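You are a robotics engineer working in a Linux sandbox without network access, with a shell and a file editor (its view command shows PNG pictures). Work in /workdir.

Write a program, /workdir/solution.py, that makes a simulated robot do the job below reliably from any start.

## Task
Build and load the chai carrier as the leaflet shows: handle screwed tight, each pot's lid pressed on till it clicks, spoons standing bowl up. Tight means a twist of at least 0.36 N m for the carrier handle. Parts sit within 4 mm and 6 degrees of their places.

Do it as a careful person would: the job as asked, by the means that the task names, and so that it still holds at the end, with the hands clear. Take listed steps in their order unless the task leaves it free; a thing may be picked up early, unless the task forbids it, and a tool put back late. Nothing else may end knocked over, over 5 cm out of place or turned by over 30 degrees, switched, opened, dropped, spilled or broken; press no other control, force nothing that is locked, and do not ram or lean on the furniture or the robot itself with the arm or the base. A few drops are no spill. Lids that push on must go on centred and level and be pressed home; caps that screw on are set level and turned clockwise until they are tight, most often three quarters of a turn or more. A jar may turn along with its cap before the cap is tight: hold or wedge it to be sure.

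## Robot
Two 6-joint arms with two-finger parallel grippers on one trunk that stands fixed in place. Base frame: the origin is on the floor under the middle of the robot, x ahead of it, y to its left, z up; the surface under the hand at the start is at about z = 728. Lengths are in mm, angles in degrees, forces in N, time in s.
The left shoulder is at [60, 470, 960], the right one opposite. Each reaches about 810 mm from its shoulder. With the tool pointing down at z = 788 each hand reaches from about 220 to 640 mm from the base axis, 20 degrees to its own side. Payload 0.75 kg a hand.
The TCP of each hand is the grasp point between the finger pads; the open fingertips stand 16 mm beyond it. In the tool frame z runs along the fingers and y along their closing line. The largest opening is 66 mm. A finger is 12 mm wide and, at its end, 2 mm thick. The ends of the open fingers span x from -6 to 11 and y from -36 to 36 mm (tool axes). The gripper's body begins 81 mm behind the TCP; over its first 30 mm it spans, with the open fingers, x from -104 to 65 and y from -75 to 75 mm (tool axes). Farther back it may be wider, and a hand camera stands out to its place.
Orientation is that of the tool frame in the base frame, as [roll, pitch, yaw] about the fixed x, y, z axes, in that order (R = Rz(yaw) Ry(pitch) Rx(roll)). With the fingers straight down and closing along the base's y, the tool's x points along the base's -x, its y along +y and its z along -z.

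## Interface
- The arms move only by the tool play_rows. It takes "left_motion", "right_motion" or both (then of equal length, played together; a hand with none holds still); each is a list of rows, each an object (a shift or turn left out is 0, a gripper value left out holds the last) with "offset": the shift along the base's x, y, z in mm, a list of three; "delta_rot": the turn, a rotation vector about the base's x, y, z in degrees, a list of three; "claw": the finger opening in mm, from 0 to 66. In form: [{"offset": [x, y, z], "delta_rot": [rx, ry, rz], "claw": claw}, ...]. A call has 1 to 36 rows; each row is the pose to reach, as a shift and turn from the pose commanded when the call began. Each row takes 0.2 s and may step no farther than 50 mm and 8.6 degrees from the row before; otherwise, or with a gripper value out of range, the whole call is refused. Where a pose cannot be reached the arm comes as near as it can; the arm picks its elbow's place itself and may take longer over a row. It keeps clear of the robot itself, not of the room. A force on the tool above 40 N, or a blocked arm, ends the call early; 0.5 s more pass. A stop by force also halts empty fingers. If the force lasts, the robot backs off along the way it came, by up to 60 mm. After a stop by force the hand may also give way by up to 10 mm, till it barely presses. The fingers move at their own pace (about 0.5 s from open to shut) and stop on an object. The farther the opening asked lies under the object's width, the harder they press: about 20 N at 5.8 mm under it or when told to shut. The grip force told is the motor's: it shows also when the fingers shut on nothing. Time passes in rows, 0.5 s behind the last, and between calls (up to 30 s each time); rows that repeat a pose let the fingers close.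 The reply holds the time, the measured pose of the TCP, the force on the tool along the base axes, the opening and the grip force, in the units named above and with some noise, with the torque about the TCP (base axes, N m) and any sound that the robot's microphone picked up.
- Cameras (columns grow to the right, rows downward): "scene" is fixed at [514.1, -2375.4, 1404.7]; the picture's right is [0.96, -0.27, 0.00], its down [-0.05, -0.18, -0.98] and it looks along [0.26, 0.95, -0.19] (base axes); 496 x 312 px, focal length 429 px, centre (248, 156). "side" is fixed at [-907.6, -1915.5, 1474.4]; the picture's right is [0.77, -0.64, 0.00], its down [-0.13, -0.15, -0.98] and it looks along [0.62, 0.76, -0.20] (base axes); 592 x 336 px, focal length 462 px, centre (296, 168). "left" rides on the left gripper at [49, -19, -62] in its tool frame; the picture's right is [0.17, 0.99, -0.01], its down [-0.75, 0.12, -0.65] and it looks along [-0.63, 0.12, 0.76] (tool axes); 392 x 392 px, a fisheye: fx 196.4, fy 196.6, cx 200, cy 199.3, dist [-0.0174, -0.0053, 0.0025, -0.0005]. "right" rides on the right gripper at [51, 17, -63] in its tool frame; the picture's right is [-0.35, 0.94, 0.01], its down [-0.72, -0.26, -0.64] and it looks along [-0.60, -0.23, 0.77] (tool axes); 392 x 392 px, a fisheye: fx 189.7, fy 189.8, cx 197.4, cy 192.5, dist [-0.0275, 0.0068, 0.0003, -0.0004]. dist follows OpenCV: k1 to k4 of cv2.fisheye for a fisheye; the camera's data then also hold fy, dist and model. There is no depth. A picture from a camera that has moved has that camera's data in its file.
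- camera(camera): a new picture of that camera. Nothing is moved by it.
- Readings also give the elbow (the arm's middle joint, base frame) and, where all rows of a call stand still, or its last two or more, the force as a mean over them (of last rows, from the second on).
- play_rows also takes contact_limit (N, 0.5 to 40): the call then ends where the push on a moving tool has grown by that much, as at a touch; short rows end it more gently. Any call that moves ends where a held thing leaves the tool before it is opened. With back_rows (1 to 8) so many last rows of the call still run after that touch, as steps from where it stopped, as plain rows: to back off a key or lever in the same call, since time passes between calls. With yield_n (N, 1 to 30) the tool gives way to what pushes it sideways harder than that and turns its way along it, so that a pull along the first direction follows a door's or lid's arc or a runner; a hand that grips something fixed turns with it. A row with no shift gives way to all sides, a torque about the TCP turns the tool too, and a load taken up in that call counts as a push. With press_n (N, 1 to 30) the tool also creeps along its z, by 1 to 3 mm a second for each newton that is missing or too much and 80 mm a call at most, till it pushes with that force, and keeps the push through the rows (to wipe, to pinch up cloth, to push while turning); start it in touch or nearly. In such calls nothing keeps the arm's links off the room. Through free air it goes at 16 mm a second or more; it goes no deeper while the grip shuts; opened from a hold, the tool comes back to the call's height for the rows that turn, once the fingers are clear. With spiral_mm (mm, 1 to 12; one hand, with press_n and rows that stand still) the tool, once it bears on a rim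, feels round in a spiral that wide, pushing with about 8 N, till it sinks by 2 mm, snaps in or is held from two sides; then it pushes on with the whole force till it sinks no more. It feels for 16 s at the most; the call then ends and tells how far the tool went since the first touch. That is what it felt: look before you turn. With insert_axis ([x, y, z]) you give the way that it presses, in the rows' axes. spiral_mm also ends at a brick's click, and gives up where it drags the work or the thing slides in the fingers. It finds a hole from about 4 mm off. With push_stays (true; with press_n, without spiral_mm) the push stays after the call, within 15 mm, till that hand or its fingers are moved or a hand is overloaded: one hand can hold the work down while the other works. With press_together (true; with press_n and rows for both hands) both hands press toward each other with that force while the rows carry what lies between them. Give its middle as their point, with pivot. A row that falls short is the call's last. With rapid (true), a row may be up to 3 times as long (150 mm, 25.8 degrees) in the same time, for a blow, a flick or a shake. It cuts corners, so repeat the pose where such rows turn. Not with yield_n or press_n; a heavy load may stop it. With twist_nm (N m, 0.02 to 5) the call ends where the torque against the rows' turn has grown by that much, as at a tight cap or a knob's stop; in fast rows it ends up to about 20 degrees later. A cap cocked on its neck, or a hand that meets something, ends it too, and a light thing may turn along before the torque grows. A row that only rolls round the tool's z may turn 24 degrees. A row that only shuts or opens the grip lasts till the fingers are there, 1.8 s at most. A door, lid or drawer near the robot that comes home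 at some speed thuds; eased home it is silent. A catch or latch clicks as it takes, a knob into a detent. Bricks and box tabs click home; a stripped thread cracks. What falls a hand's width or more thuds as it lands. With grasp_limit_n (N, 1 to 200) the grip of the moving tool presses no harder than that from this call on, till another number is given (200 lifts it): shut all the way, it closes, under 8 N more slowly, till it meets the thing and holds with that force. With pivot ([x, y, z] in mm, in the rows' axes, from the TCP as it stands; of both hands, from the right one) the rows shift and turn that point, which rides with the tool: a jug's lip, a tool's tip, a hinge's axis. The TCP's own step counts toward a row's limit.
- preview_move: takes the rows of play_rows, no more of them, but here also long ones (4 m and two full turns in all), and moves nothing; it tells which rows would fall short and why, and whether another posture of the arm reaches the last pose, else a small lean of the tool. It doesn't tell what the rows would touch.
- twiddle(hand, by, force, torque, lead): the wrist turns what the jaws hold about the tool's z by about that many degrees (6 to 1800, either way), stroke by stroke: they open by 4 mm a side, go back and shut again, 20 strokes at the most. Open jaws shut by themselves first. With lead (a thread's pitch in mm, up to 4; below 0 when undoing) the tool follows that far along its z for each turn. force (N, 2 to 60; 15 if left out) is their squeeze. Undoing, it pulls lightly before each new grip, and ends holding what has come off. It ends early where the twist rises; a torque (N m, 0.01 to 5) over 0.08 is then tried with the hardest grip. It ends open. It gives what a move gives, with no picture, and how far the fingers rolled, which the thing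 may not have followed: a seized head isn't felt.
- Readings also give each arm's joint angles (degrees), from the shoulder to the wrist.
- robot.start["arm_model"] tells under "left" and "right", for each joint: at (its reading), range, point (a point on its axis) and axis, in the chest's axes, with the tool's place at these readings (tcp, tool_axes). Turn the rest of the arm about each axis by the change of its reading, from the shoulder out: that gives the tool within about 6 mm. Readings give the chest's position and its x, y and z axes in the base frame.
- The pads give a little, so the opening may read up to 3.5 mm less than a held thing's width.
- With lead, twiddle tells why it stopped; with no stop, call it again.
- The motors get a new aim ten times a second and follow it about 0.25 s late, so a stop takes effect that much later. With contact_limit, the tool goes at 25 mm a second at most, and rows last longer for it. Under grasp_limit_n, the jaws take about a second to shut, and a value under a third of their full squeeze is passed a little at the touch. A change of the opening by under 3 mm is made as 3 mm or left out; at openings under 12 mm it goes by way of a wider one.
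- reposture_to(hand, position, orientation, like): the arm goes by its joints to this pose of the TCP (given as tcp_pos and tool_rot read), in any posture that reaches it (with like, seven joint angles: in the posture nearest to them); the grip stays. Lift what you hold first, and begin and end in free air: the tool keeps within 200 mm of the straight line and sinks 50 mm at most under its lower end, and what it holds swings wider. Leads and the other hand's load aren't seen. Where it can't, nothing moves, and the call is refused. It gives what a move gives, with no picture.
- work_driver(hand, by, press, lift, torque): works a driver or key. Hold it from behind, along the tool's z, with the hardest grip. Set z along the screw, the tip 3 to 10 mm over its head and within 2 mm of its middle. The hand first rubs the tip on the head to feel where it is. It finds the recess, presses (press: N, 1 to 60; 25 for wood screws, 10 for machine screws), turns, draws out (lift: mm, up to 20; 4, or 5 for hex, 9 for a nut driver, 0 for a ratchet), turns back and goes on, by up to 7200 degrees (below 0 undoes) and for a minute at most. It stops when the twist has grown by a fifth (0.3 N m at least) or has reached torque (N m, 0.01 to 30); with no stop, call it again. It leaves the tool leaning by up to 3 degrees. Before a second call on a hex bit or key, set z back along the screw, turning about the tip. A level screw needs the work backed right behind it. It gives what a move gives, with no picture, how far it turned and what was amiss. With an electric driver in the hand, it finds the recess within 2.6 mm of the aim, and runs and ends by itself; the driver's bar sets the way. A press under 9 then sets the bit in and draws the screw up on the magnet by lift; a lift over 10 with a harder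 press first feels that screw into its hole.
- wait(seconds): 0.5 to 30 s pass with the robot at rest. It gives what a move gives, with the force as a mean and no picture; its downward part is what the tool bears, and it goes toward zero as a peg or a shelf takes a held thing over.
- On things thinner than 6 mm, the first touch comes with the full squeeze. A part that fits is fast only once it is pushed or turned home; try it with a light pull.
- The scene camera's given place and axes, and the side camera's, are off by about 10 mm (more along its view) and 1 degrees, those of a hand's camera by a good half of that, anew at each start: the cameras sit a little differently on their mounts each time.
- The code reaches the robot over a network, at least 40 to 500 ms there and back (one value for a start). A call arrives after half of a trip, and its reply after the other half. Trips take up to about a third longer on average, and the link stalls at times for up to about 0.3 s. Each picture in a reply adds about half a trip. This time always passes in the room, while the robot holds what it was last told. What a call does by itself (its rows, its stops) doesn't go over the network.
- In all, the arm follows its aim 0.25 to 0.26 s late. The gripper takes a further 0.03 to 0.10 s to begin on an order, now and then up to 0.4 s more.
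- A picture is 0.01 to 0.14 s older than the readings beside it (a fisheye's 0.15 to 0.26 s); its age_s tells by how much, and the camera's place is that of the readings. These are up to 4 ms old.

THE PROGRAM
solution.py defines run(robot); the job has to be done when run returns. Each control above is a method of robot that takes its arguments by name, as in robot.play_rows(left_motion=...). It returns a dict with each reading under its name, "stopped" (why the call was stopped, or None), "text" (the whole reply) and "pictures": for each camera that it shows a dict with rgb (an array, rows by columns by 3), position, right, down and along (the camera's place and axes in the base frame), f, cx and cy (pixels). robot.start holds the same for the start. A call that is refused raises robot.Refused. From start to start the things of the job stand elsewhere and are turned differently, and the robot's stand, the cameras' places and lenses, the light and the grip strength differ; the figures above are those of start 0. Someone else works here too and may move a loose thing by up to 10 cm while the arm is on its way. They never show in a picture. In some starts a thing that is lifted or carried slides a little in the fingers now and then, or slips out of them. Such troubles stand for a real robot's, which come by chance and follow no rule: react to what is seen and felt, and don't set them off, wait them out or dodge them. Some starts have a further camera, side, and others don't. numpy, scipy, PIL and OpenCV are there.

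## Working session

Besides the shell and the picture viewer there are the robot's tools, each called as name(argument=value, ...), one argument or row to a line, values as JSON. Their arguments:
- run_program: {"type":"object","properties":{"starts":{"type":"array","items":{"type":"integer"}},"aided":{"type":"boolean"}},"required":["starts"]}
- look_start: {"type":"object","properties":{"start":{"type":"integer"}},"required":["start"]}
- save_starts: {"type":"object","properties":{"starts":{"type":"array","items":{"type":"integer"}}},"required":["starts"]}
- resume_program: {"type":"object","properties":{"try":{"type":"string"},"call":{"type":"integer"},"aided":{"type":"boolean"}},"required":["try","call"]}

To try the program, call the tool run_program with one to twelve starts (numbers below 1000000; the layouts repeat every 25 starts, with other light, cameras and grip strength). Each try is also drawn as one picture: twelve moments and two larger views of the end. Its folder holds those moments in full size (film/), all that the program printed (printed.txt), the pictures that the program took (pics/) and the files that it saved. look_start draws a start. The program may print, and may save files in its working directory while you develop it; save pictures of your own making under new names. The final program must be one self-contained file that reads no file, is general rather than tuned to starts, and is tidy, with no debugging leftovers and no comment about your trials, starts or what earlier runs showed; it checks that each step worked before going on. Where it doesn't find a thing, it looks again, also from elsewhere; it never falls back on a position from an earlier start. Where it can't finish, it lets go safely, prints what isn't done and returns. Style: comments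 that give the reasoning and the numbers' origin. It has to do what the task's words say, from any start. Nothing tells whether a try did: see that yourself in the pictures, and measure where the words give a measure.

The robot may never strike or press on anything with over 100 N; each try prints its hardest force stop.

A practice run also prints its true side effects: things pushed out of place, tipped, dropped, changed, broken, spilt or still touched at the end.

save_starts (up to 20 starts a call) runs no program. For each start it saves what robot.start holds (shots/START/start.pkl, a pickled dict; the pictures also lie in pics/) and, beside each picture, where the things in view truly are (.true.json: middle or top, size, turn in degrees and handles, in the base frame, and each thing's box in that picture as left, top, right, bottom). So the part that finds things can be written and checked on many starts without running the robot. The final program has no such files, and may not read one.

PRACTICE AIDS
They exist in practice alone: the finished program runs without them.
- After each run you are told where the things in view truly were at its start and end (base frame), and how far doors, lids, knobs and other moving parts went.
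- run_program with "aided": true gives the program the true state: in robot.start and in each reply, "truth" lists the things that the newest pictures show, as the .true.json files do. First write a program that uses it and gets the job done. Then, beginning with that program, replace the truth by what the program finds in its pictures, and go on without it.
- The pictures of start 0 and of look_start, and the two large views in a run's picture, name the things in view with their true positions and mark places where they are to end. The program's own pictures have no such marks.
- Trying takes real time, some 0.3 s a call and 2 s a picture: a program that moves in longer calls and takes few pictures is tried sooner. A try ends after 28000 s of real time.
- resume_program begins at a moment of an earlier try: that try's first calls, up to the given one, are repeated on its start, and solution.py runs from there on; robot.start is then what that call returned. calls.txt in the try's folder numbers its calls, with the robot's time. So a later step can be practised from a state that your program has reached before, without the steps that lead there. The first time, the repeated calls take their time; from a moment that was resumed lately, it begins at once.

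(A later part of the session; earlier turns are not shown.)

```bash
cd /workdir && mkdir -p tools view && cat > tools/common.py <<'E'
import json,glob,pickle,numpy as np,cv2
def truth(s):
    T={}
    for f in glob.glob(f'/workdir/shots/{s}/pics/*.true.json'):
        for t in json.load(open(f))['things']:
            T[(t['name'],tuple(t['centre']))]=t
    return list(T.values())
def start(s): return pickle.load(open(f'/workdir/shots/{s}/start.pkl','rb'))
def save(n,rgb,k=1):
    if k!=1: rgb=cv2.resize(rgb,None,fx=k,fy=k,interpolation=cv2.INTER_CUBIC)
    cv2.imwrite('/workdir/view/'+n+'.png',rgb[...,::-1] if rgb.ndim==3 else rgb)
def grid(ims,n):
    ims=list(ims)
    h=max(i.shape[0] for i in ims);w=max(i.shape[1] for i in ims)
    ims=[np.pad(i if i.ndim==3 else np.dstack([i]*3),((0,h-i.shape[0]),(0,w-i.shape[1]),(0,0))) for i in ims]
    while len(ims)%n: ims.append(ims[0]*0)
    return np.vstack([np.hstack(ims[i:i+n]) for i in range(0,len(ims),n)])
E
cd tools; python3 -c "
from common import *
import scipy; print(scipy.__version__, cv2.__version__, np.__version__)
for s in range(28):
    d=start(s)
    print('START',s,d['left_tcp_pos'],d['right_tcp_pos'],list(d['pictures']), d['pictures']['left']['rgb'].shape)
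    for t in sorted(truth(s),key=lambda t:t['name']):
        if s<3 or t['name'] in('carrier base','ring plate','carrier handle'):print('   ',t['name'],t['centre'],t['size'],t['yaw'],t['tilt'],t['foot_top_z'])
d=start(0)
save('a',np.hstack([d['pictures'][k]['rgb'][::-1,::-1] for k in('left','right')]),2.5)
"
```

```text
1.16.1 4.12.0 2.3.5
START 0 [339.1, 102.8, 979.5] [434.9, -268.3, 973.8] ['scene', 'right', 'left', 'side'] (392, 392, 3)
    carrier base [554.0, 19.0, 756.0] [330.0, 154.0, 56.0] -101.0 0 [728.0, 784.0]
    carrier handle [530.0, -258.0, 740.0] [80.0, 26.0, 142.0] 180.0 91 [726.0, 755.0]
    cutting glass [497.0, -400.0, 771.0] [58.0, 55.0, 85.0] -138.0 0 [728.0, 814.0]
    cutting glass [292.0, 387.0, 771.0] [58.0, 55.0, 85.0] -138.0 0 [728.0, 814.0]
    cutting glass [403.0, 269.0, 771.0] [58.0, 55.0, 85.0] 19.0 0 [728.0, 814.0]
    cutting glass [507.0, 334.0, 771.0] [58.0, 55.0, 85.0] -68.0 0 [728.0, 814.0]
    cutting glass [764.0, 327.0, 771.0] [58.0, 55.0, 85.0] -46.0 0 [728.0, 814.0]
    cutting glass [758.0, -216.0, 771.0] [58.0, 55.0, 85.0] 13.0 0 [728.0, 814.0]
    green fennel pot [559.0, 260.0, 763.0] [50.0, 50.0, 70.0] -41.0 0 [728.0, 798.0]
    green pot lid [425.0, -264.0, 742.0] [56.0, 56.0, 27.0] -17.0 0 [728.0, 755.0]
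    ring plate [339.0, 1.0, 746.0] [324.0, 148.0, 3.0] 92.0 0 [744.0, 747.0]
    spacer sleeve [410.0, -347.0, 745.0] [22.0, 22.0, 34.0] -123.0 0 [728.0, 762.0]
    stirring spoon [315.0, -263.0, 794.0] [24.0, 8.0, 120.0] 116.0 0 [734.0, 854.0]
    stirring spoon [301.0, -306.0, 794.0] [24.0, 8.0, 120.0] 159.0 1 [734.0, 855.0]
    white pot lid [653.0, -245.0, 742.0] [56.0, 56.0, 27.0] -159.0 0 [728.0, 755.0]
    white sugar pot [330.0, 253.0, 763.0] [50.0, 50.0, 70.0] 76.0 0 [728.0, 798.0]
START 1 [376.8, 180.3, 969.0] [330.2, -127.9, 1035.8] ['scene', 'right', 'left', 'side'] (392, 392, 3)
    carrier base [566.0, -40.0, 757.0] [330.0, 154.0, 56.0] -84.0 0 [729.0, 785.0]
    carrier handle [347.0, -403.0, 740.0] [80.0, 26.0, 142.0] 73.0 91 [726.0, 755.0]
    cutting glass [344.0, 206.0, 771.0] [58.0, 55.0, 85.0] -131.0 0 [729.0, 814.0]
    cutting glass [715.0, -369.0, 771.0] [58.0, 55.0, 85.0] -26.0 0 [729.0, 814.0]
    cutting glass [532.0, 194.0, 771.0] [58.0, 55.0, 85.0] 2.0 0 [729.0, 814.0]
    cutting glass [480.0, 296.0, 771.0] [58.0, 55.0, 85.0] -136.0 0 [729.0, 814.0]
    cutting glass [419.0, -254.0, 771.0] [58.0, 55.0, 85.0] -137.0 0 [729.0, 814.0]
    cutting glass [610.0, 317.0, 771.0] [58.0, 55.0, 85.0] 9.0 0 [729.0, 814.0]
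    green fennel pot [300.0, 313.0, 764.0] [50.0, 50.0, 70.0] -36.0 0 [729.0, 799.0]
    green pot lid [654.0, -319.0, 742.0] [56.0, 56.0, 27.0] 172.0 0 [729.0, 756.0]
    ring plate [379.0, -43.0, 746.0] [324.0, 148.0, 3.0] 92.0 0 [745.0, 748.0]
    spacer sleeve [516.0, -291.0, 746.0] [22.0, 22.0, 34.0] -34.0 0 [729.0, 763.0]
    stirring spoon [345.0, -321.0, 795.0] [24.0, 8.0, 120.0] -37.0 0 [735.0, 855.0]
    stirring spoon [352.0, -362.0, 795.0] [24.0, 8.0, 120.0] -47.0 2 [734.0, 855.0]
    white pot lid [477.0, -378.0, 742.0] [56.0, 56.0, 27.0] -88.0 0 [729.0, 756.0]
    white sugar pot [645.0, 257.0, 764.0] [50.0, 50.0, 70.0] -180.0 0 [729.0, 799.0]
START 2 [425.3, 402.6, 1010.9] [353.0, -15.5, 968.2] ['scene', 'right', 'left', 'side'] (392, 392, 3)
    carrier base [549.0, 136.0, 758.0] [330.0, 154.0, 56.0] -90.0 0 [730.0, 786.0]
    carrier handle [352.0, -120.0, 745.0] [80.0, 26.0, 142.0] -57.0 94 [724.0, 766.0]
    cutting glass [308.0, 375.0, 773.0] [58.0, 55.0, 85.0] 20.0 0 [730.0, 815.0]
    cutting glass [348.0, 493.0, 773.0] [58.0, 55.0, 85.0] -142.0 0 [730.0, 815.0]
    cutting glass [675.0, -96.0, 773.0] [58.0, 55.0, 85.0] -90.0 0 [730.0, 815.0]
    cutting glass [229.0, 349.0, 773.0] [58.0, 55.0, 85.0] -158.0 0 [730.0, 815.0]
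    cutting glass [514.0, 423.0, 773.0] [58.0, 55.0, 85.0] 129.0 0 [730.0, 815.0]
    cutting glass [240.0, 428.0, 773.0] [58.0, 55.0, 85.0] 36.0 0 [730.0, 815.0]
    green fennel pot [509.0, -143.0, 765.0] [50.0, 50.0, 70.0] 114.0 0 [730.0, 800.0]
    green pot lid [660.0, -180.0, 744.0] [56.0, 56.0, 27.0] -169.0 0 [730.0, 757.0]
    ring plate [348.0, 142.0, 748.0] [324.0, 148.0, 3.0] -78.0 0 [746.0, 749.0]
    spacer sleeve [612.0, -114.0, 747.0] [22.0, 22.0, 34.0] -115.0 0 [730.0, 764.0]
    stirring spoon [392.0, -137.0, 796.0] [24.0, 8.0, 120.0] -83.0 0 [736.0, 856.0]
    stirring spoon [397.0, -180.0, 796.0] [24.0, 8.0, 120.0] -92.0 0 [736.0, 856.0]
    white pot lid [524.0, -228.0, 744.0] [56.0, 56.0, 27.0] 162.0 0 [730.0, 757.0]
    white sugar pot [411.0, 353.0, 765.0] [50.0, 50.0, 70.0] 117.0 0 [730.0, 800.0]
START 3 [329.4, 129.7, 1017.7] [362.6, -208.3, 1041.7] ['scene', 'right', 'left', 'side'] (392, 392, 3)
    carrier base [553.0, 61.0, 761.0] [330.0, 154.0, 56.0] -95.0 0 [733.0, 789.0]
    carrier handle [276.0, -210.0, 810.0] [80.0, 26.0, 142.0] -129.0 0 [739.0, 881.0]
    ring plate [371.0, 29.0, 751.0] [324.0, 148.0, 3.0] 88.0 0 [749.0, 752.0]
START 4 [280.4, 76.5, 1064.9] [365.2, -279.1, 1054.0] ['scene', 'right', 'left', 'side'] (392, 392, 3)
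    carrier base [549.0, 4.0, 761.0] [330.0, 154.0, 56.0] -84.0 0 [733.0, 789.0]
    carrier handle [484.0, -330.0, 745.0] [80.0, 26.0, 142.0] 3.0 91 [730.0, 759.0]
    ring plate [374.0, -25.0, 750.0] [324.0, 148.0, 3.0] 94.0 0 [749.0, 752.0]
START 5 [307.1, 177.1, 1061.6] [403.9, -105.9, 962.3] ['scene', 'right', 'left', 'side'] (392, 392, 3)
    carrier base [625.0, 115.0, 759.0] [330.0, 154.0, 56.0] -91.0 0 [731.0, 787.0]
    carrier handle [359.0, -74.0, 743.0] [80.0, 26.0, 142.0] -56.0 91 [724.0, 761.0]
    ring plate [451.0, 146.0, 748.0] [324.0, 148.0, 3.0] 87.0 0 [747.0, 750.0]
START 6 [346.5, 73.3, 998.6] [316.0, -160.3, 1034.1] ['scene', 'right', 'left', 'side'] (392, 392, 3)
    carrier base [534.0, 23.0, 763.0] [330.0, 154.0, 56.0] -91.0 0 [734.0, 791.0]
    carrier handle [458.0, -346.0, 746.0] [80.0, 26.0, 142.0] 11.0 91 [732.0, 761.0]
    ring plate [352.0, -33.0, 752.0] [324.0, 148.0, 3.0] 92.0 0 [750.0, 753.0]
START 7 [402.8, 110.8, 962.8] [346.6, -234.5, 1004.4] ['scene', 'right', 'left', 'side'] (392, 392, 3)
    carrier base [487.0, -118.0, 748.0] [330.0, 154.0, 56.0] 81.0 0 [720.0, 776.0]
    carrier handle [272.0, -380.0, 735.0] [80.0, 26.0, 142.0] -12.0 94 [715.0, 754.0]
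    ring plate [312.0, -82.0, 737.0] [324.0, 148.0, 3.0] -98.0 0 [736.0, 739.0]
START 8 [351.5, 37.1, 974.2] [357.6, -216.4, 1025.1] ['scene', 'right', 'left', 'side'] (392, 392, 3)
    carrier base [542.0, -37.0, 759.0] [330.0, 154.0, 56.0] -89.0 0 [731.0, 787.0]
    carrier handle [453.0, -337.0, 744.0] [80.0, 26.0, 142.0] -39.0 90 [726.0, 762.0]
    ring plate [361.0, -62.0, 749.0] [324.0, 148.0, 3.0] 95.0 0 [747.0, 750.0]
START 9 [336.2, 111.9, 1007.7] [397.2, -266.1, 1032.8] ['scene', 'right', 'left', 'side'] (392, 392, 3)
    carrier base [550.0, -30.0, 751.0] [330.0, 154.0, 56.0] -94.0 0 [723.0, 779.0]
    carrier handle [315.0, -440.0, 735.0] [80.0, 26.0, 142.0] -116.0 91 [717.0, 752.0]
    ring plate [360.0, 3.0, 740.0] [324.0, 148.0, 3.0] 98.0 0 [739.0, 742.0]
START 10 [356.6, 315.8, 1063.6] [284.9, -49.9, 1028.7] ['scene', 'right', 'left', 'side'] (392, 392, 3)
    carrier base [538.0, 106.0, 762.0] [330.0, 154.0, 56.0] -79.0 0 [734.0, 790.0]
    carrier handle [450.0, -223.0, 746.0] [80.0, 26.0, 142.0] 136.0 91 [731.0, 761.0]
    ring plate [350.0, 88.0, 752.0] [324.0, 148.0, 3.0] -77.0 0 [750.0, 753.0]
START 11 [350.0, 229.7, 1048.0] [336.6, -108.7, 1020.2] ['scene', 'right', 'left', 'side'] (392, 392, 3)
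    carrier base [561.0, 24.0, 755.0] [330.0, 154.0, 56.0] -92.0 0 [727.0, 783.0]
    carrier handle [315.0, -246.0, 739.0] [80.0, 26.0, 142.0] 138.0 91 [722.0, 756.0]
    ring plate [384.0, 39.0, 745.0] [324.0, 148.0, 3.0] 85.0 0 [743.0, 746.0]
START 12 [350.6, 49.4, 994.6] [347.8, -231.9, 974.2] ['scene', 'right', 'left', 'side'] (392, 392, 3)
    carrier base [555.0, 8.0, 749.0] [330.0, 154.0, 56.0] -80.0 0 [721.0, 777.0]
    carrier handle [545.0, -282.0, 732.0] [80.0, 26.0, 142.0] 121.0 91 [718.0, 747.0]
    ring plate [360.0, -7.0, 738.0] [324.0, 148.0, 3.0] 99.0 0 [737.0, 740.0]
START 13 [342.6, 89.7, 997.4] [370.6, -192.8, 962.1] ['scene', 'right', 'left', 'side'] (392, 392, 3)
    carrier base [610.0, 28.0, 760.0] [330.0, 154.0, 56.0] -88.0 0 [732.0, 788.0]
    carrier handle [325.0, -259.0, 746.0] [80.0, 26.0, 142.0] 159.0 89 [725.0, 766.0]
    ring plate [410.0, 35.0, 749.0] [324.0, 148.0, 3.0] 93.0 0 [748.0, 751.0]
START 14 [347.3, 66.4, 1009.0] [387.4, -351.0, 1017.5] ['scene', 'right', 'left', 'side'] (392, 392, 3)
    carrier base [567.0, 1.0, 749.0] [330.0, 154.0, 56.0] -63.0 0 [721.0, 777.0]
    carrier handle [396.0, -466.0, 733.0] [80.0, 26.0, 142.0] -114.0 91 [711.0, 755.0]
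    ring plate [375.0, -47.0, 739.0] [324.0, 148.0, 3.0] -70.0 0 [737.0, 740.0]
START 15 [398.4, 125.7, 961.4] [370.4, -192.7, 973.2] ['scene', 'right', 'left', 'side'] (392, 392, 3)
    carrier base [512.0, 19.0, 748.0] [330.0, 154.0, 56.0] -81.0 0 [720.0, 776.0]
    carrier handle [427.0, -346.0, 732.0] [80.0, 26.0, 142.0] 134.0 91 [717.0, 747.0]
    ring plate [339.0, -1.0, 738.0] [324.0, 148.0, 3.0] -81.0 0 [736.0, 739.0]
START 16 [322.9, 145.2, 1021.2] [397.4, -129.5, 964.2] ['scene', 'right', 'left', 'side'] (392, 392, 3)
    carrier base [544.0, 133.0, 750.0] [330.0, 154.0, 56.0] -86.0 0 [722.0, 778.0]
    carrier handle [386.0, -283.0, 734.0] [80.0, 26.0, 142.0] -67.0 91 [719.0, 748.0]
    ring plate [330.0, 95.0, 739.0] [324.0, 148.0, 3.0] 94.0 0 [738.0, 741.0]
START 17 [402.4, 112.2, 960.7] [324.1, -143.0, 1030.9] ['scene', 'right', 'left', 'side'] (392, 392, 3)
    carrier base [556.0, 44.0, 761.0] [330.0, 154.0, 56.0] -93.0 0 [733.0, 789.0]
    carrier handle [589.0, -228.0, 745.0] [80.0, 26.0, 142.0] 31.0 91 [730.0, 759.0]
    ring plate [372.0, 23.0, 750.0] [324.0, 148.0, 3.0] -88.0 0 [749.0, 752.0]
START 18 [345.5, 77.4, 1004.0] [374.1, -267.0, 1007.5] ['scene', 'right', 'left', 'side'] (392, 392, 3)
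    carrier base [598.0, -67.0, 753.0] [330.0, 154.0, 56.0] -85.0 0 [725.0, 781.0]
    carrier handle [561.0, -308.0, 737.0] [80.0, 26.0, 142.0] -118.0 91 [723.0, 752.0]
    ring plate [391.0, -104.0, 743.0] [324.0, 148.0, 3.0] 96.0 0 [741.0, 744.0]
START 19 [374.3, 187.1, 1020.1] [283.7, -55.8, 1060.6] ['scene', 'right', 'left', 'side'] (392, 392, 3)
    carrier base [569.0, 105.0, 754.0] [330.0, 154.0, 56.0] -95.0 0 [726.0, 782.0]
    carrier handle [542.0, -268.0, 740.0] [80.0, 26.0, 142.0] 152.0 89 [719.0, 760.0]
    ring plate [369.0, 122.0, 744.0] [324.0, 148.0, 3.0] -93.0 0 [742.0, 745.0]
START 20 [336.3, 110.1, 1048.8] [314.0, -163.7, 1054.8] ['scene', 'right', 'left', 'side'] (392, 392, 3)
    carrier base [592.0, -99.0, 746.0] [330.0, 154.0, 56.0] -91.0 0 [718.0, 774.0]
    carrier handle [383.0, -388.0, 733.0] [80.0, 26.0, 142.0] -39.0 94 [715.0, 751.0]
    ring plate [405.0, -137.0, 735.0] [324.0, 148.0, 3.0] -94.0 0 [734.0, 737.0]
START 21 [342.6, 88.8, 1026.7] [447.5, -315.0, 1021.5] ['scene', 'right', 'left', 'side'] (392, 392, 3)
    carrier base [588.0, -49.0, 744.0] [330.0, 154.0, 56.0] -100.0 0 [716.0, 772.0]
    carrier handle [431.0, -380.0, 728.0] [80.0, 26.0, 142.0] 87.0 91 [711.0, 745.0]
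    ring plate [395.0, -22.0, 734.0] [324.0, 148.0, 3.0] 64.0 0 [732.0, 735.0]
START 22 [329.5, 129.5, 1016.1] [339.2, -245.3, 1022.2] ['scene', 'right', 'left', 'side'] (392, 392, 3)
    carrier base [602.0, -69.0, 745.0] [330.0, 154.0, 56.0] -89.0 0 [717.0, 773.0]
    carrier handle [429.0, -382.0, 729.0] [80.0, 26.0, 142.0] -25.0 91 [714.0, 744.0]
    ring plate [424.0, -87.0, 735.0] [324.0, 148.0, 3.0] 94.0 0 [733.0, 736.0]
START 23 [413.2, 61.3, 952.4] [358.1, -215.0, 1014.7] ['scene', 'right', 'left', 'side'] (392, 392, 3)
    carrier base [564.0, -111.0, 749.0] [330.0, 154.0, 56.0] -87.0 0 [721.0, 777.0]
    carrier handle [288.0, -349.0, 728.0] [80.0, 26.0, 142.0] 144.0 84 [703.0, 754.0]
    ring plate [383.0, -107.0, 739.0] [324.0, 148.0, 3.0] 89.0 0 [737.0, 740.0]
START 24 [289.1, 17.5, 1034.6] [393.5, -325.9, 959.8] ['scene', 'right', 'left', 'side'] (392, 392, 3)
    carrier base [574.0, -21.0, 751.0] [330.0, 154.0, 56.0] -92.0 0 [723.0, 779.0]
    carrier handle [427.0, -274.0, 738.0] [80.0, 26.0, 142.0] 80.0 94 [717.0, 758.0]
    ring plate [375.0, -39.0, 740.0] [324.0, 148.0, 3.0] 92.0 0 [739.0, 742.0]
START 25 [336.6, 110.9, 1049.4] [393.2, -267.9, 963.3] ['scene', 'right', 'left', 'side'] (392, 392, 3)
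    carrier base [554.0, 19.0, 750.0] [330.0, 154.0, 56.0] -101.0 0 [722.0, 778.0]
    carrier handle [530.0, -258.0, 734.0] [80.0, 26.0, 142.0] 180.0 91 [719.0, 748.0]
    ring plate [339.0, 1.0, 739.0] [324.0, 148.0, 3.0] 92.0 0 [738.0, 741.0]
START 26 [327.7, 134.6, 1036.1] [366.4, -201.8, 1032.5] ['scene', 'right', 'left', 'side'] (392, 392, 3)
    carrier base [566.0, -40.0, 748.0] [330.0, 154.0, 56.0] -84.0 0 [720.0, 776.0]
    carrier handle [347.0, -403.0, 732.0] [80.0, 26.0, 142.0] 73.0 91 [718.0, 747.0]
    ring plate [379.0, -43.0, 738.0] [324.0, 148.0, 3.0] 92.0 0 [736.0, 739.0]
START 27 [430.4, 286.0, 956.7] [395.4, -134.5, 959.3] ['scene', 'right', 'left', 'side'] (392, 392, 3)
    carrier base [569.0, 38.0, 748.0] [330.0, 154.0, 56.0] -90.0 0 [720.0, 776.0]
    carrier handle [373.0, -218.0, 735.0] [80.0, 26.0, 142.0] -57.0 94 [714.0, 755.0]
    ring plate [369.0, 45.0, 737.0] [324.0, 148.0, 3.0] -78.0 0 [736.0, 739.0]
```

View /workdir/view/a.png

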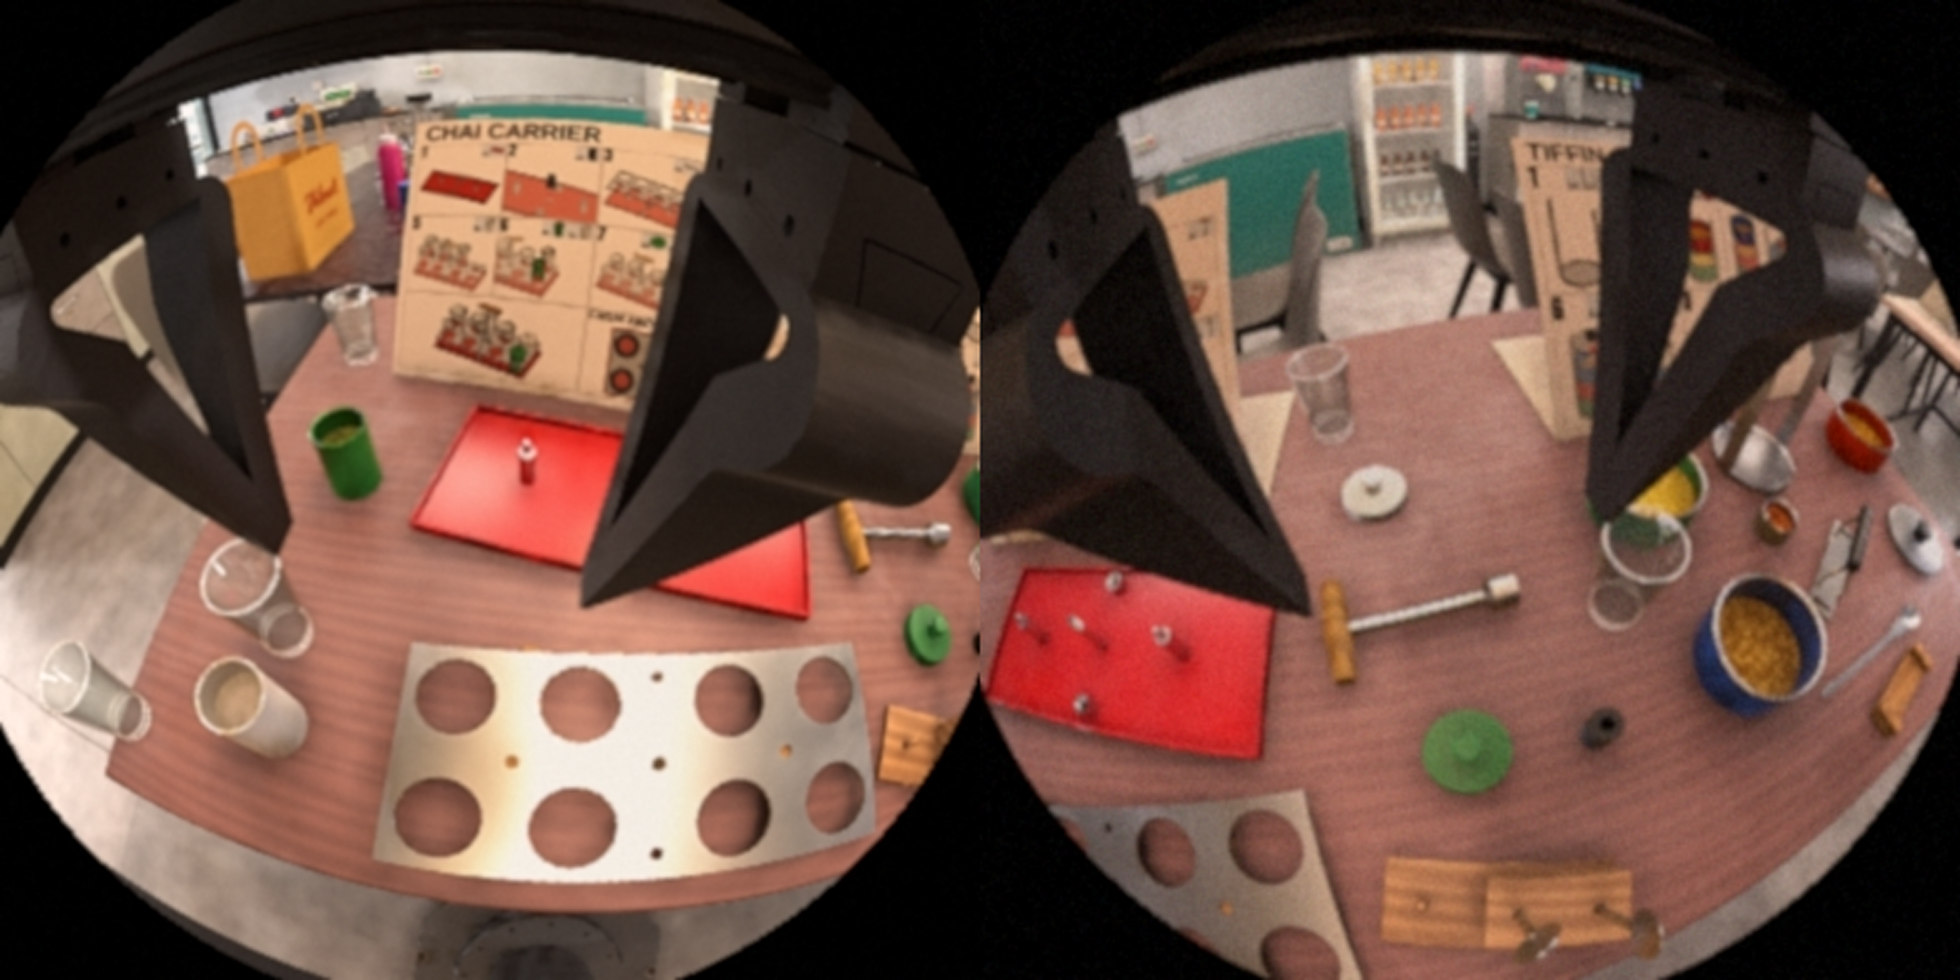

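```bash
cd /workdir/tools; python3 -c "
from common import *
for n,R in (('a',range(1,7)),('b',range(7,13))):
  save(n,grid([start(s)['pictures'][k]['rgb'][::-1,::-1] for s in R for k in('left','right')],4),1.27)
"
```

```text
(no output)
```

View /workdir/view/a.png

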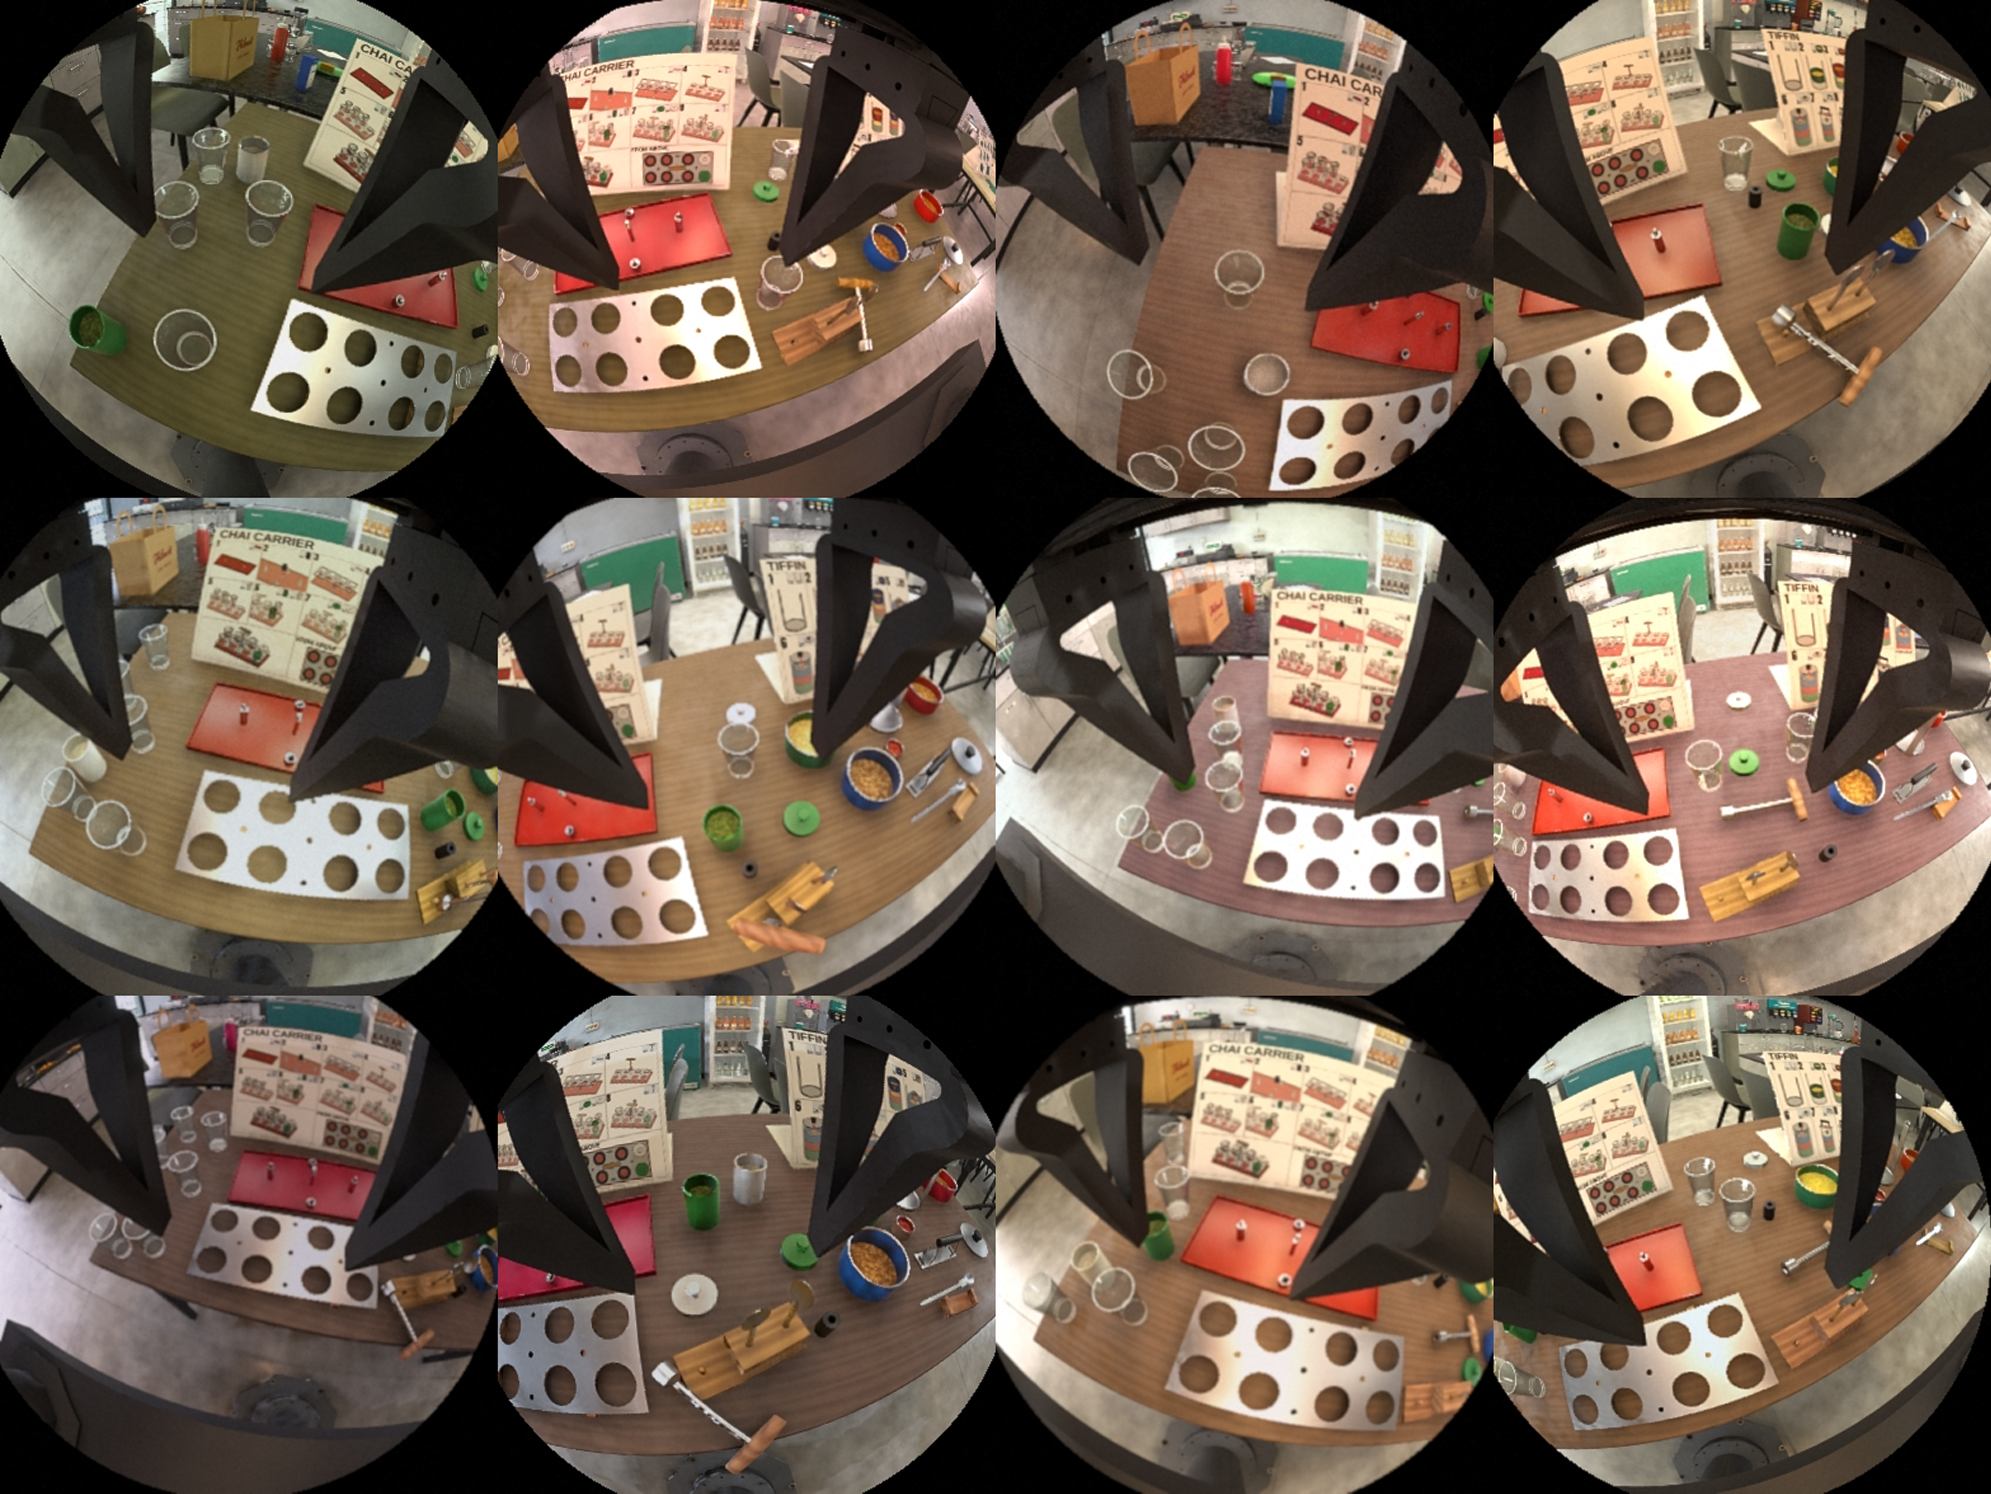

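```bash
cd /workdir && cat > tools/exp_head.py <<'E'
import numpy as np, pickle, time, cv2
from scipy.spatial.transform import Rotation as Rot
def rpy(a): return Rot.from_euler('xyz',a,degrees=True).as_matrix()
def rv(a): return Rot.from_rotvec(a,degrees=True).as_matrix()
def logr(R): return Rot.from_matrix(R).as_rotvec(degrees=True)
DOWN=rpy([180,0,180])
LOG=[]
class H:
    def __init__(s,robot,side):
        s.r=robot;s.side=side;s.last=robot.start
        s.p=s.pos();s.R=s.rot()
    def pos(s): return np.array(s.last[s.side+'_tcp_pos'])
    def rot(s): return rpy(s.last[s.side+'_tool_rot'])
    def go(s,p=None,R=None,claw=None,step=30,ang=7,hold=0,**kw):
        p=s.p if p is None else np.array(p,float); R=s.R if R is None else R
        d=p-s.p;w=logr(R@s.R.T)
        n=int(max(1,np.ceil(np.linalg.norm(d)/step),np.ceil(np.linalg.norm(w)/ang)))
        rows=[{'offset':list(d*min(i,n)/n),'delta_rot':list(w*min(i,n)/n)} for i in range(1,n+1+hold)]
        if claw is not None:
            for r in rows:r['claw']=claw
        s.last=s.r.play_rows(**{s.side+'_motion':rows},**kw)
        s.p=p;s.R=R
        L=s.last
        print(s.side,'t',L['clock'],'cmd',p.round(1),'err',(s.pos()-p).round(1),logr(s.rot()@R.T).round(1),'F',L[s.side+'_wrist_force'],L[s.side+'_torque'],'w',L[s.side+'_gripper_width'],L[s.side+'_grip_force'],L['stopped'],list(L['pictures']))
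        LOG.append(('go',s.side,p,R,{k:v for k,v in L.items() if k!='pictures'}))
        return L
    def pic(s,tag=''):
        r=s.r.camera(camera=s.side)
        LOG.append(('pic',s.side,tag,{k:v for k,v in s.last.items() if k!='pictures'},r))
        return r
def run(robot):
    try: main(robot)
    finally: pickle.dump((robot.start,LOG),open('log.pkl','wb'))
E
cat tools/exp_head.py - > solution.py <<'E'
def main(robot):
    L=H(robot,'left');R=H(robot,'right')
    print(robot.start['truth'])
    r=L.go([400,100,1000],rv([0,-20,0])@DOWN);print(r['text']);print(r.keys())
    r=L.pic();print(r['text'],r.keys())
    for z in (900,830):
      for y in (140,60,-20,-70):
        L.go([610 if z>850 else 580,y,z],rv([0,-20,0])@DOWN);L.pic()
    L.go([520,20,860],DOWN);L.pic()
    L.go([520,20,900],DOWN);L.pic()
    L.go([340,0,860],DOWN);L.pic()
    L.go([340,200,1000],DOWN,claw=0);L.pic()
    R.go([430,-260,900],DOWN);R.pic()
    R.go([520,-260,830],DOWN);R.pic()
    R.go([420,-260,830],DOWN);R.pic()
    R.go([420,-260,930],DOWN)
    R.go([250,-260,930],DOWN);R.pic()
    R.go([220,-260,830],DOWN);R.pic()
    print(robot.preview_move(right_motion=[{'offset':[600,0,0]}]))
    print(robot.wait(seconds=1)['text'])
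E
```

```text
(no output)
```

run_program(
  starts=[0],
  aided=true,
)

```text
start 0: the program ran to its end; ended at 47 s after 39 calls; force stops 0; side effects: none; picture: runs/004_start0/film.png
truly, at the start (base frame, mm): carrier base middle [554.0, 19.0, 756.0], turned -101.0 degrees; spacer sleeve middle [410.0, -347.0, 745.0], turned -123.0 degrees; ring plate middle [339.0, 1.0, 746.0], turned 92.0 degrees; cutting glass middle [497.0, -400.0, 771.0], turned -138.0 degrees; cutting glass middle [292.0, 387.0, 771.0], turned -138.0 degrees; cutting glass middle [403.0, 269.0, 771.0], turned 19.0 degrees; cutting glass middle [507.0, 334.0, 771.0], turned -68.0 degrees; cutting glass middle [764.0, 327.0, 771.0], turned -46.0 degrees; cutting glass middle [758.0, -216.0, 771.0], turned 13.0 degrees; white sugar pot middle [330.0, 253.0, 763.0], turned 76.0 degrees; green fennel pot middle [559.0, 260.0, 763.0], turned -41.0 degrees; stirring spoon middle [315.0, -263.0, 794.0], turned 116.0 degrees; stirring spoon middle [301.0, -306.0, 794.0], turned 159.0 degrees; carrier handle middle [530.0, -258.0, 740.0], turned 180.0 degrees; white pot lid middle [653.0, -245.0, 742.0], turned -159.0 degrees; green pot lid middle [425.0, -264.0, 742.0], turned -17.0 degrees
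truly, at the end (base frame, mm): carrier base middle [554.0, 19.0, 756.0], turned -101.0 degrees; spacer sleeve middle [410.0, -347.0, 745.0], turned -123.0 degrees; ring plate middle [339.0, 1.0, 746.0], turned 92.0 degrees; cutting glass middle [497.0, -400.0, 771.0], turned -138.0 degrees; cutting glass middle [292.0, 387.0, 771.0], turned -138.0 degrees; cutting glass middle [403.0, 269.0, 771.0], turned 19.0 degrees; cutting glass middle [507.0, 334.0, 771.0], turned -68.0 degrees; cutting glass middle [764.0, 327.0, 771.0], turned -46.0 degrees; cutting glass middle [758.0, -216.0, 771.0], turned 13.0 degrees; white sugar pot middle [330.0, 253.0, 763.0], turned 76.0 degrees; green fennel pot middle [560.0, 263.0, 763.0], turned -41.0 degrees; stirring spoon middle [315.0, -263.0, 794.0], turned 116.0 degrees; stirring spoon middle [301.0, -306.0, 794.0], turned 159.0 degrees; carrier handle middle [530.0, -258.0, 740.0], turned 180.0 degrees; white pot lid middle [653.0, -245.0, 742.0], turned -159.0 degrees; green pot lid middle [425.0, -264.0, 742.0], turned -17.0 degrees
 'cutting glass', 'centre': [292.0, 387.0, 771.0], 'size': [58.0, 55.0, 85.0], 'yaw': -138.0, 'tilt': 0, 'foot_top_z': [728.0, 814.0]}, {'name': 'cutting glass', 'centre': [403.0, 269.0, 771.0], 'size': [58.0, 55.0, 85.0], 'yaw': 19.0, 'tilt': 0, 'foot_top_z': [728.0, 814.0]}, {'name': 'cutting glass', 'centre': [507.0, 334.0, 771.0], 'size': [58.0, 55.0, 85.0], 'yaw': -68.0, 'tilt': 0, 'foot_top_z': [728.0, 814.0]}, {'name': 'cutting glass', 'centre': [764.0, 327.0, 771.0], 'size': [58.0, 55.0, 85.0], 'yaw': -46.0, 'tilt': 0, 'foot_top_z': [728.0, 814.0]}, {'name': 'cutting glass', 'centre': [758.0, -216.0, 771.0], 'size': [58.0, 55.0, 85.0], 'yaw': 13.0, 'tilt': 0, 'foot_top_z': [728.0, 814.0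]}, {'name': 'white sugar pot', 'centre': [330.0, 253.0, 763.0], 'size': [50.0, 50.0, 70.0], 'yaw': 76.0, 'tilt': 0, 'foot_top_z': [728.0, 798.0]}, {'name': 'green fennel pot', 'centre': [560.0, 263.0, 763.0], 'size': [50.0, 50.0, 70.0], 'yaw': -41.0, 'tilt': 0, 'foot_top_z': [728.0, 798.0]}, {'name': 'stirring spoon', 'centre': [315.0, -263.0, 794.0], 'size': [24.0, 8.0, 120.0], 'yaw': 116.0, 'tilt': 0, 'foot_top_z': [734.0, 854.0]}, {'name': 'stirring spoon', 'centre': [301.0, -306.0, 794.0], 'size': [24.0, 8.0, 120.0], 'yaw': 159.0, 'tilt': 1, 'foot_top_z': [734.0, 855.0]}, {'name': 'carrier handle', 'centre': [530.0, -258.0, 740.0], 'size': [80.0, 26.0, 142.0], 'yaw': 180.0, 'tilt': 91, 'foot_top_z': [726.0, 755.0]}, {'name': 'white pot lid', 'centre': [653.0, -245.0, 742.0], 'size': [56.0, 56.0, 27.0], 'yaw': -159.0, 'tilt': 0, 'foot_top_z': [728.0, 755.0]}, {'name': 'green pot lid', 'centre': [425.0, -264.0, 742.0], 'size': [56.0, 56.0, 27.0], 'yaw': -17.0, 'tilt': 0, 'foot_top_z': [728.0, 755.0]}], 'pictures': {}}
clock: 46.9
left_tcp_pos: [336.4, 386.9, 996.3]
left_tool_rot: [-179.5, -1.3, -180.0]
left_wrist_force: [2.1, -1.8, -6.4]
left_mean force: [1.87, -1.53, -6.65]
left_torque: [-0.01, -0.3, 0.03]
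left_gripper_width: 0.0
left_grip_force: 15.8
left_joint angles: [16.2, -11.1, 0.0, 114.6, 0.9, 77.7, 16.0]
left_elbow: [60.9, 470.0, 1266.0]
right_tcp_pos: [221.8, -259.7, 838.9]
right_tool_rot: [179.6, 0.8, 179.9]
right_wrist_force: [2.9, 1.1, 6.1]
right_mean force: [2.43, 1.23, 5.99]
right_torque: [-0.23, 0.24, -0.1]
right_gripper_width: 66.0
right_grip_force: 0.1
right_joint angles: [52.7, 0.1, 0.0, 137.4, -0.6, 41.7, 53.2]
right_elbow: [96.1, -422.0, 1260.2]
chest position: [-0.3, 0.1, 960.0]
chest axes: [[1.0, 0.0, 0.0], [0.0, 1.0, 0.0], [0.0, 0.0, 1.0]]
```

```bash
cd /workdir; ls runs/004_start0 runs/004_start0/*/ | head -80; cut -c1-700 runs/004_start0/printed.txt | head -90; head -5 runs/004_start0/calls.txt | cut -c1-300
```

```text
runs/004_start0:
calls.txt
film
film.png
log.pkl
pics
printed.txt
solution.py

runs/004_start0/film/:
00_0s.png
01_6s.png
02_6s.png
03_13s.png
04_19s.png
05_27s.png
06_27s.png
07_32s.png
08_38s.png
09_44s.png
10_44s.png
11_47s.png

runs/004_start0/pics/:
000_left.json
000_left.png
000_right.json
000_right.png
000_scene.json
000_scene.png
000_side.json
000_side.png
002_left.json
002_left.png
004_left.json
004_left.png
007_left.json
007_left.png
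009_left.json
009_left.png
011_left.json
011_left.png
014_left.json
014_left.png
016_left.json
016_left.png
018_left.json
018_left.png
021_left.json
021_left.png
023_left.json
023_left.png
025_left.json
025_left.png
028_left.json
028_left.png
030_left.json
030_left.png
033_right.json
033_right.png
035_right.json
035_right.png
037_right.json
037_right.png
041_right.json
041_right.png
044_right.json
044_right.png
[{'name': 'carrier base', 'centre': [554.0, 19.0, 756.0], 'size': [330.0, 154.0, 56.0], 'yaw': -101.0, 'tilt': 0, 'foot_top_z': [728.0, 784.0]}, {'name': 'spacer sleeve', 'centre': [410.0, -347.0, 745.0], 'size': [22.0, 22.0, 34.0], 'yaw': -123.0, 'tilt': 0, 'foot_top_z': [728.0, 762.0]}, {'name': 'ring plate', 'centre': [339.0, 1.0, 746.0], 'size': [324.0, 148.0, 3.0], 'yaw': 92.0, 'tilt': 0, 'foot_top_z': [744.0, 747.0]}, {'name': 'cutting glass', 'centre': [497.0, -400.0, 771.0], 'size': [58.0, 55.0, 85.0], 'yaw': -138.0, 'tilt': 0, 'foot_top_z': [728.0, 814.0]}, {'name': 'cutting glass', 'centre': [292.0, 387.0, 771.0], 'size': [58.0, 55.0, 85.0], 'yaw': -138.0, 'tilt': 0, 'foot_top_z': 
left t 1.3 cmd [ 400.  100. 1000.] err [  0.5  -0.2 -10.1] [ 1.   1.4 -0.3] F [8.6, -9.8, 1.8] [0.21, 0.2, 0.02] w 66.0 0.0 None []
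clock: 1.3
left_tcp_pos: [400.5, 99.8, 989.9]
left_tool_rot: [179.0, 18.6, 179.4]
left_wrist_force: [8.6, -9.8, 1.8]
left_torque: [0.21, 0.2, 0.02]
left_gripper_width: 66.0
left_grip_force: 0.0
left_joint angles: [53.4, 21.8, 0.0, 75.4, -16.0, 72.8, 56.3]
left_elbow: [159.1, 335.9, 1217.0]
right_tcp_pos: [435.1, -268.2, 973.8]
right_tool_rot: [-179.6, -0.6, 180.0]
right_wrist_force: [4.1, 2.4, 2.2]
right_torque: [-0.19, 0.26, -0.03]
right_gripper_width: 66.0
right_grip_force: 0.1
right_joint angles: [28.3, 14.9, 0.0, 86.8, -0.1, 79.0, 28.2]
right_elbow: [178.9, -406.0, 1234.9]
left joints allow a turn about the tool's z of: [230.0, -110.0]
chest position: [-0.3, 0.1, 960.0]
chest axes: [[1.0, 0.0, 0.0], [0.0, 1.0, 0.0], [0.0, 0.0, 1.0]]
dict_keys(['stopped', 'text', 'clock', 'left_tcp_pos', 'left_tool_rot', 'left_wrist_force', 'left_torque', 'left_gripper_width', 'left_grip_force', 'left_joint angles', 'left_elbow', 'right_tcp_pos', 'right_tool_rot', 'right_wrist_force', 'right_torque', 'right_gripper_width', 'right_grip_force', 'right_joint angles', 'right_elbow', "left joints allow a turn about the tool's z of", 'chest position', 'chest axes', 'truth', 'pictures'])
taken dict_keys(['stopped', 'text', 'taken', 'truth', 'pictures'])
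left t 4.5 cmd [610. 140. 900.] err [-3.7 -0.2 -0.6] [-0.3  0.3 -0.3] F [-21.7, 15.4, -3.9] [-0.05, -0.22, -0.03] w 66.0 0.0 None []
left t 6.3 cmd [610.  60. 900.] err [-3.1 62.7 -5.8] [-0.1  0.8 -0.2] F [-7.9, 5.7, 2.3] [-0.18, -0.13, -0.03] w 66.0 0.1 None []
left t 8.1 cmd [610. -20. 900.] err [ -4.1 141.8 -21.5] [ 0.5  1.6 -0.3] F [0.0, 0.0, -3.4] [0.15, 0.3, 0.0] w 66.0 0.1 None []
left t 9.9 cmd [610. -70. 900.] err [ -4.9 190.7 -23.6] [ 0.6  1.7 -0.4] F [0.6, -0.5, -3.7] [-0.03, 0.09, -0.06] w 66.0 0.1 None []
left t 13.2 cmd [580. 140. 830.] err [ -9.1 186.1 -13.7] [-0.4  1.6 -0.3] F [13.3, -4.6, -4.1] [0.09, 0.26, 0.04] w 66.0 0.0 None []
left t 15.3 cmd [580.  60. 830.] err [ -6.2 189.7   1.7] [-0.8  0.1 -0.3] F [-13.6, 7.7, 0.7] [-0.19, -0.22, -0.04] w 66.0 0.1 None []
left t 17.5 cmd [580. -20. 830.] err [ -5.6 189.8   0.2] [-0.8  0.1 -0.4] F [-15.3, 10.2, 0.3] [-0.22, -0.19, -0.05] w 66.0 0.1 None []
left t 19.4 cmd [580. -70. 830.] err [ -4.9 190.3   0. ] [-0.6  0.1 -0.4] F [-17.3, 13.0, 0.1] [-0.17, -0.13, -0.04] w 66.0 0.0 None []
left t 21.8 cmd [520.  20. 860.] err [ -4.5 186.  -16.6] [ 0.1  0.8 -0.1] F [15.3, -9.6, -3.8] [-0.13, -0.28, 0.05] w 66.0 0.0 None []
left t 23.8 cmd [520.  20. 900.] err [ -7.9 188.5 -20.6] [ 0.4  1.7 -0.1] F [-1.7, 0.7, -6.6] [-0.09, -0.29, 0.02] w 66.0 0.0 None []
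left t 26.8 cmd [340.   0. 860.] err [ -3.5 190.5  -6.1] [ 0.3  0.6 -0. ] F [10.9, -9.3, -3.1] [0.15, 0.25, 0.01] w 66.0 0.2 None []
left t 30.2 cmd [ 340.  200. 1000.] err [ -3.6 185.6  -4.3] [-0.5  1.3 -0.1] F [0.0, -0.5, -7.1] [-0.02, -0.27, -0.01] w 0.0 15.7 None []
right t 32.4 cmd [ 430. -260.  900.] err [ 0.8 -0.9  8.6] [ 0.3 -0.7  0. ] F [2.7, 0.8, 4.9] [-0.14, 0.27, 0.06] w 66.0 0.1 None []
right t 34.8 cmd [ 520. -260.  830.] err [-5.9 -1.   1.3] [-0.1  0.1  0. ] F [-14.6, -6.1, 0.4] [-0.04, -0.01, 0.03] w 66.0 0.0 None []
right t 37.2 cmd [ 420. -260.  830.] err [-1.8 -3.1 -7.4] [-0.7  1.1 -0.1] F [11.7, 5.8, -3.6] [-0.13, 0.31, 0.0] w 66.0 0.0 None []
right t 39.5 cmd [ 420. -260.  930.] err [ -2.7  -3.3 -12.3] [-0.9  1.4 -0.1] F [-2.0, -1.4, -7.6] [0.14, -0.25, -0.03] w 66.0 0.1 None []
right t 41.6 cmd [ 250. -260.  930.] err [ 1.6 -0.3  1.6] [-0.6  0.1 -0.2] F [7.4, 8.5, 0.7] [-0.16, 0.2, 0.01] w 66.0 0.1 None []
right t 43.9 cmd [ 220. -260.  830.] err [ 2.4  0.2 10.3] [ 0.4 -0.9 -0.1] F [2.6, 1.2, 6.4] [-0.21, 0.26, -0.05] w 66.0 0.0 None []
{'stopped': None, 'text': 'right hand would fall short: row 1 (row 1: joint 2 at its end (1 is at the shoulder); short by 194.0 mm and 0.0 degrees; no clear posture reaches the last pose from here)', 'right hand would fall short': 'row 1 (row 1: joint 2 at its end (1 is at the shoulder); short by 194.0 mm and 0.0 degrees; no clear posture reaches the last pose from here)', 'truth': [{'name': 'carrier base', 'centre': [554.0, 19.0, 756.0], 'size': [330.0, 154.0, 56.0], 'yaw': -101.0, 'tilt': 0, 'foot_top_z': [728.0, 784.0]}, {'name': 'spacer sleeve', 'centre': [410.0, -347.0, 745.0], 'size': [22.0, 22.0, 34.0], 'yaw': -123.0, 'tilt': 0, 'foot_top_z': [728.0, 762.0]}, {'name': 'ring plate', 'c
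clock: 46.9
left_tcp_pos: [336.4, 386.9, 996.3]
left_tool_rot: [-179.5, -1.3, -180.0]
left_wrist_force: [2.1, -1.8, -6.4]
left_mean force: [1.87, -1.53, -6.65]
left_torque: [-0.01, -0.3, 0.03]
left_gripper_width: 0.0
left_grip_force: 15.8
left_joint angles: [16.2, -11.1, 0.0, 114.6, 0.9, 77.7, 16.0]
left_elbow: [60.9, 470.0, 1266.0]
right_tcp_pos: [221.8, -259.7, 838.9]
right_tool_rot: [179.6, 0.8, 179.9]
right_wrist_force: [2.9, 1.1, 6.1]
right_mean force: [2.43, 1.23, 5.99]
right_torque: [-0.23, 0.24, -0.1]
right_gripper_width: 66.0
right_grip_force: 0.1
right_joint angles: [52.7, 0.1, 0.0, 137.4, -0.6, 41.7, 53.2]
right_elbow: [96.1, -422.0, 1260.2]
chest position: [-0.3, 0.1, 960.0]
chest axes: [[1.0, 0.0, 0.0], [0.0, 1.0, 0.0], [0.0, 0.0, 1.0]]
1 1.3 s play_rows
2 1.8 s camera
3 4.5 s play_rows
4 4.9 s camera
5 6.3 s play_rows
```

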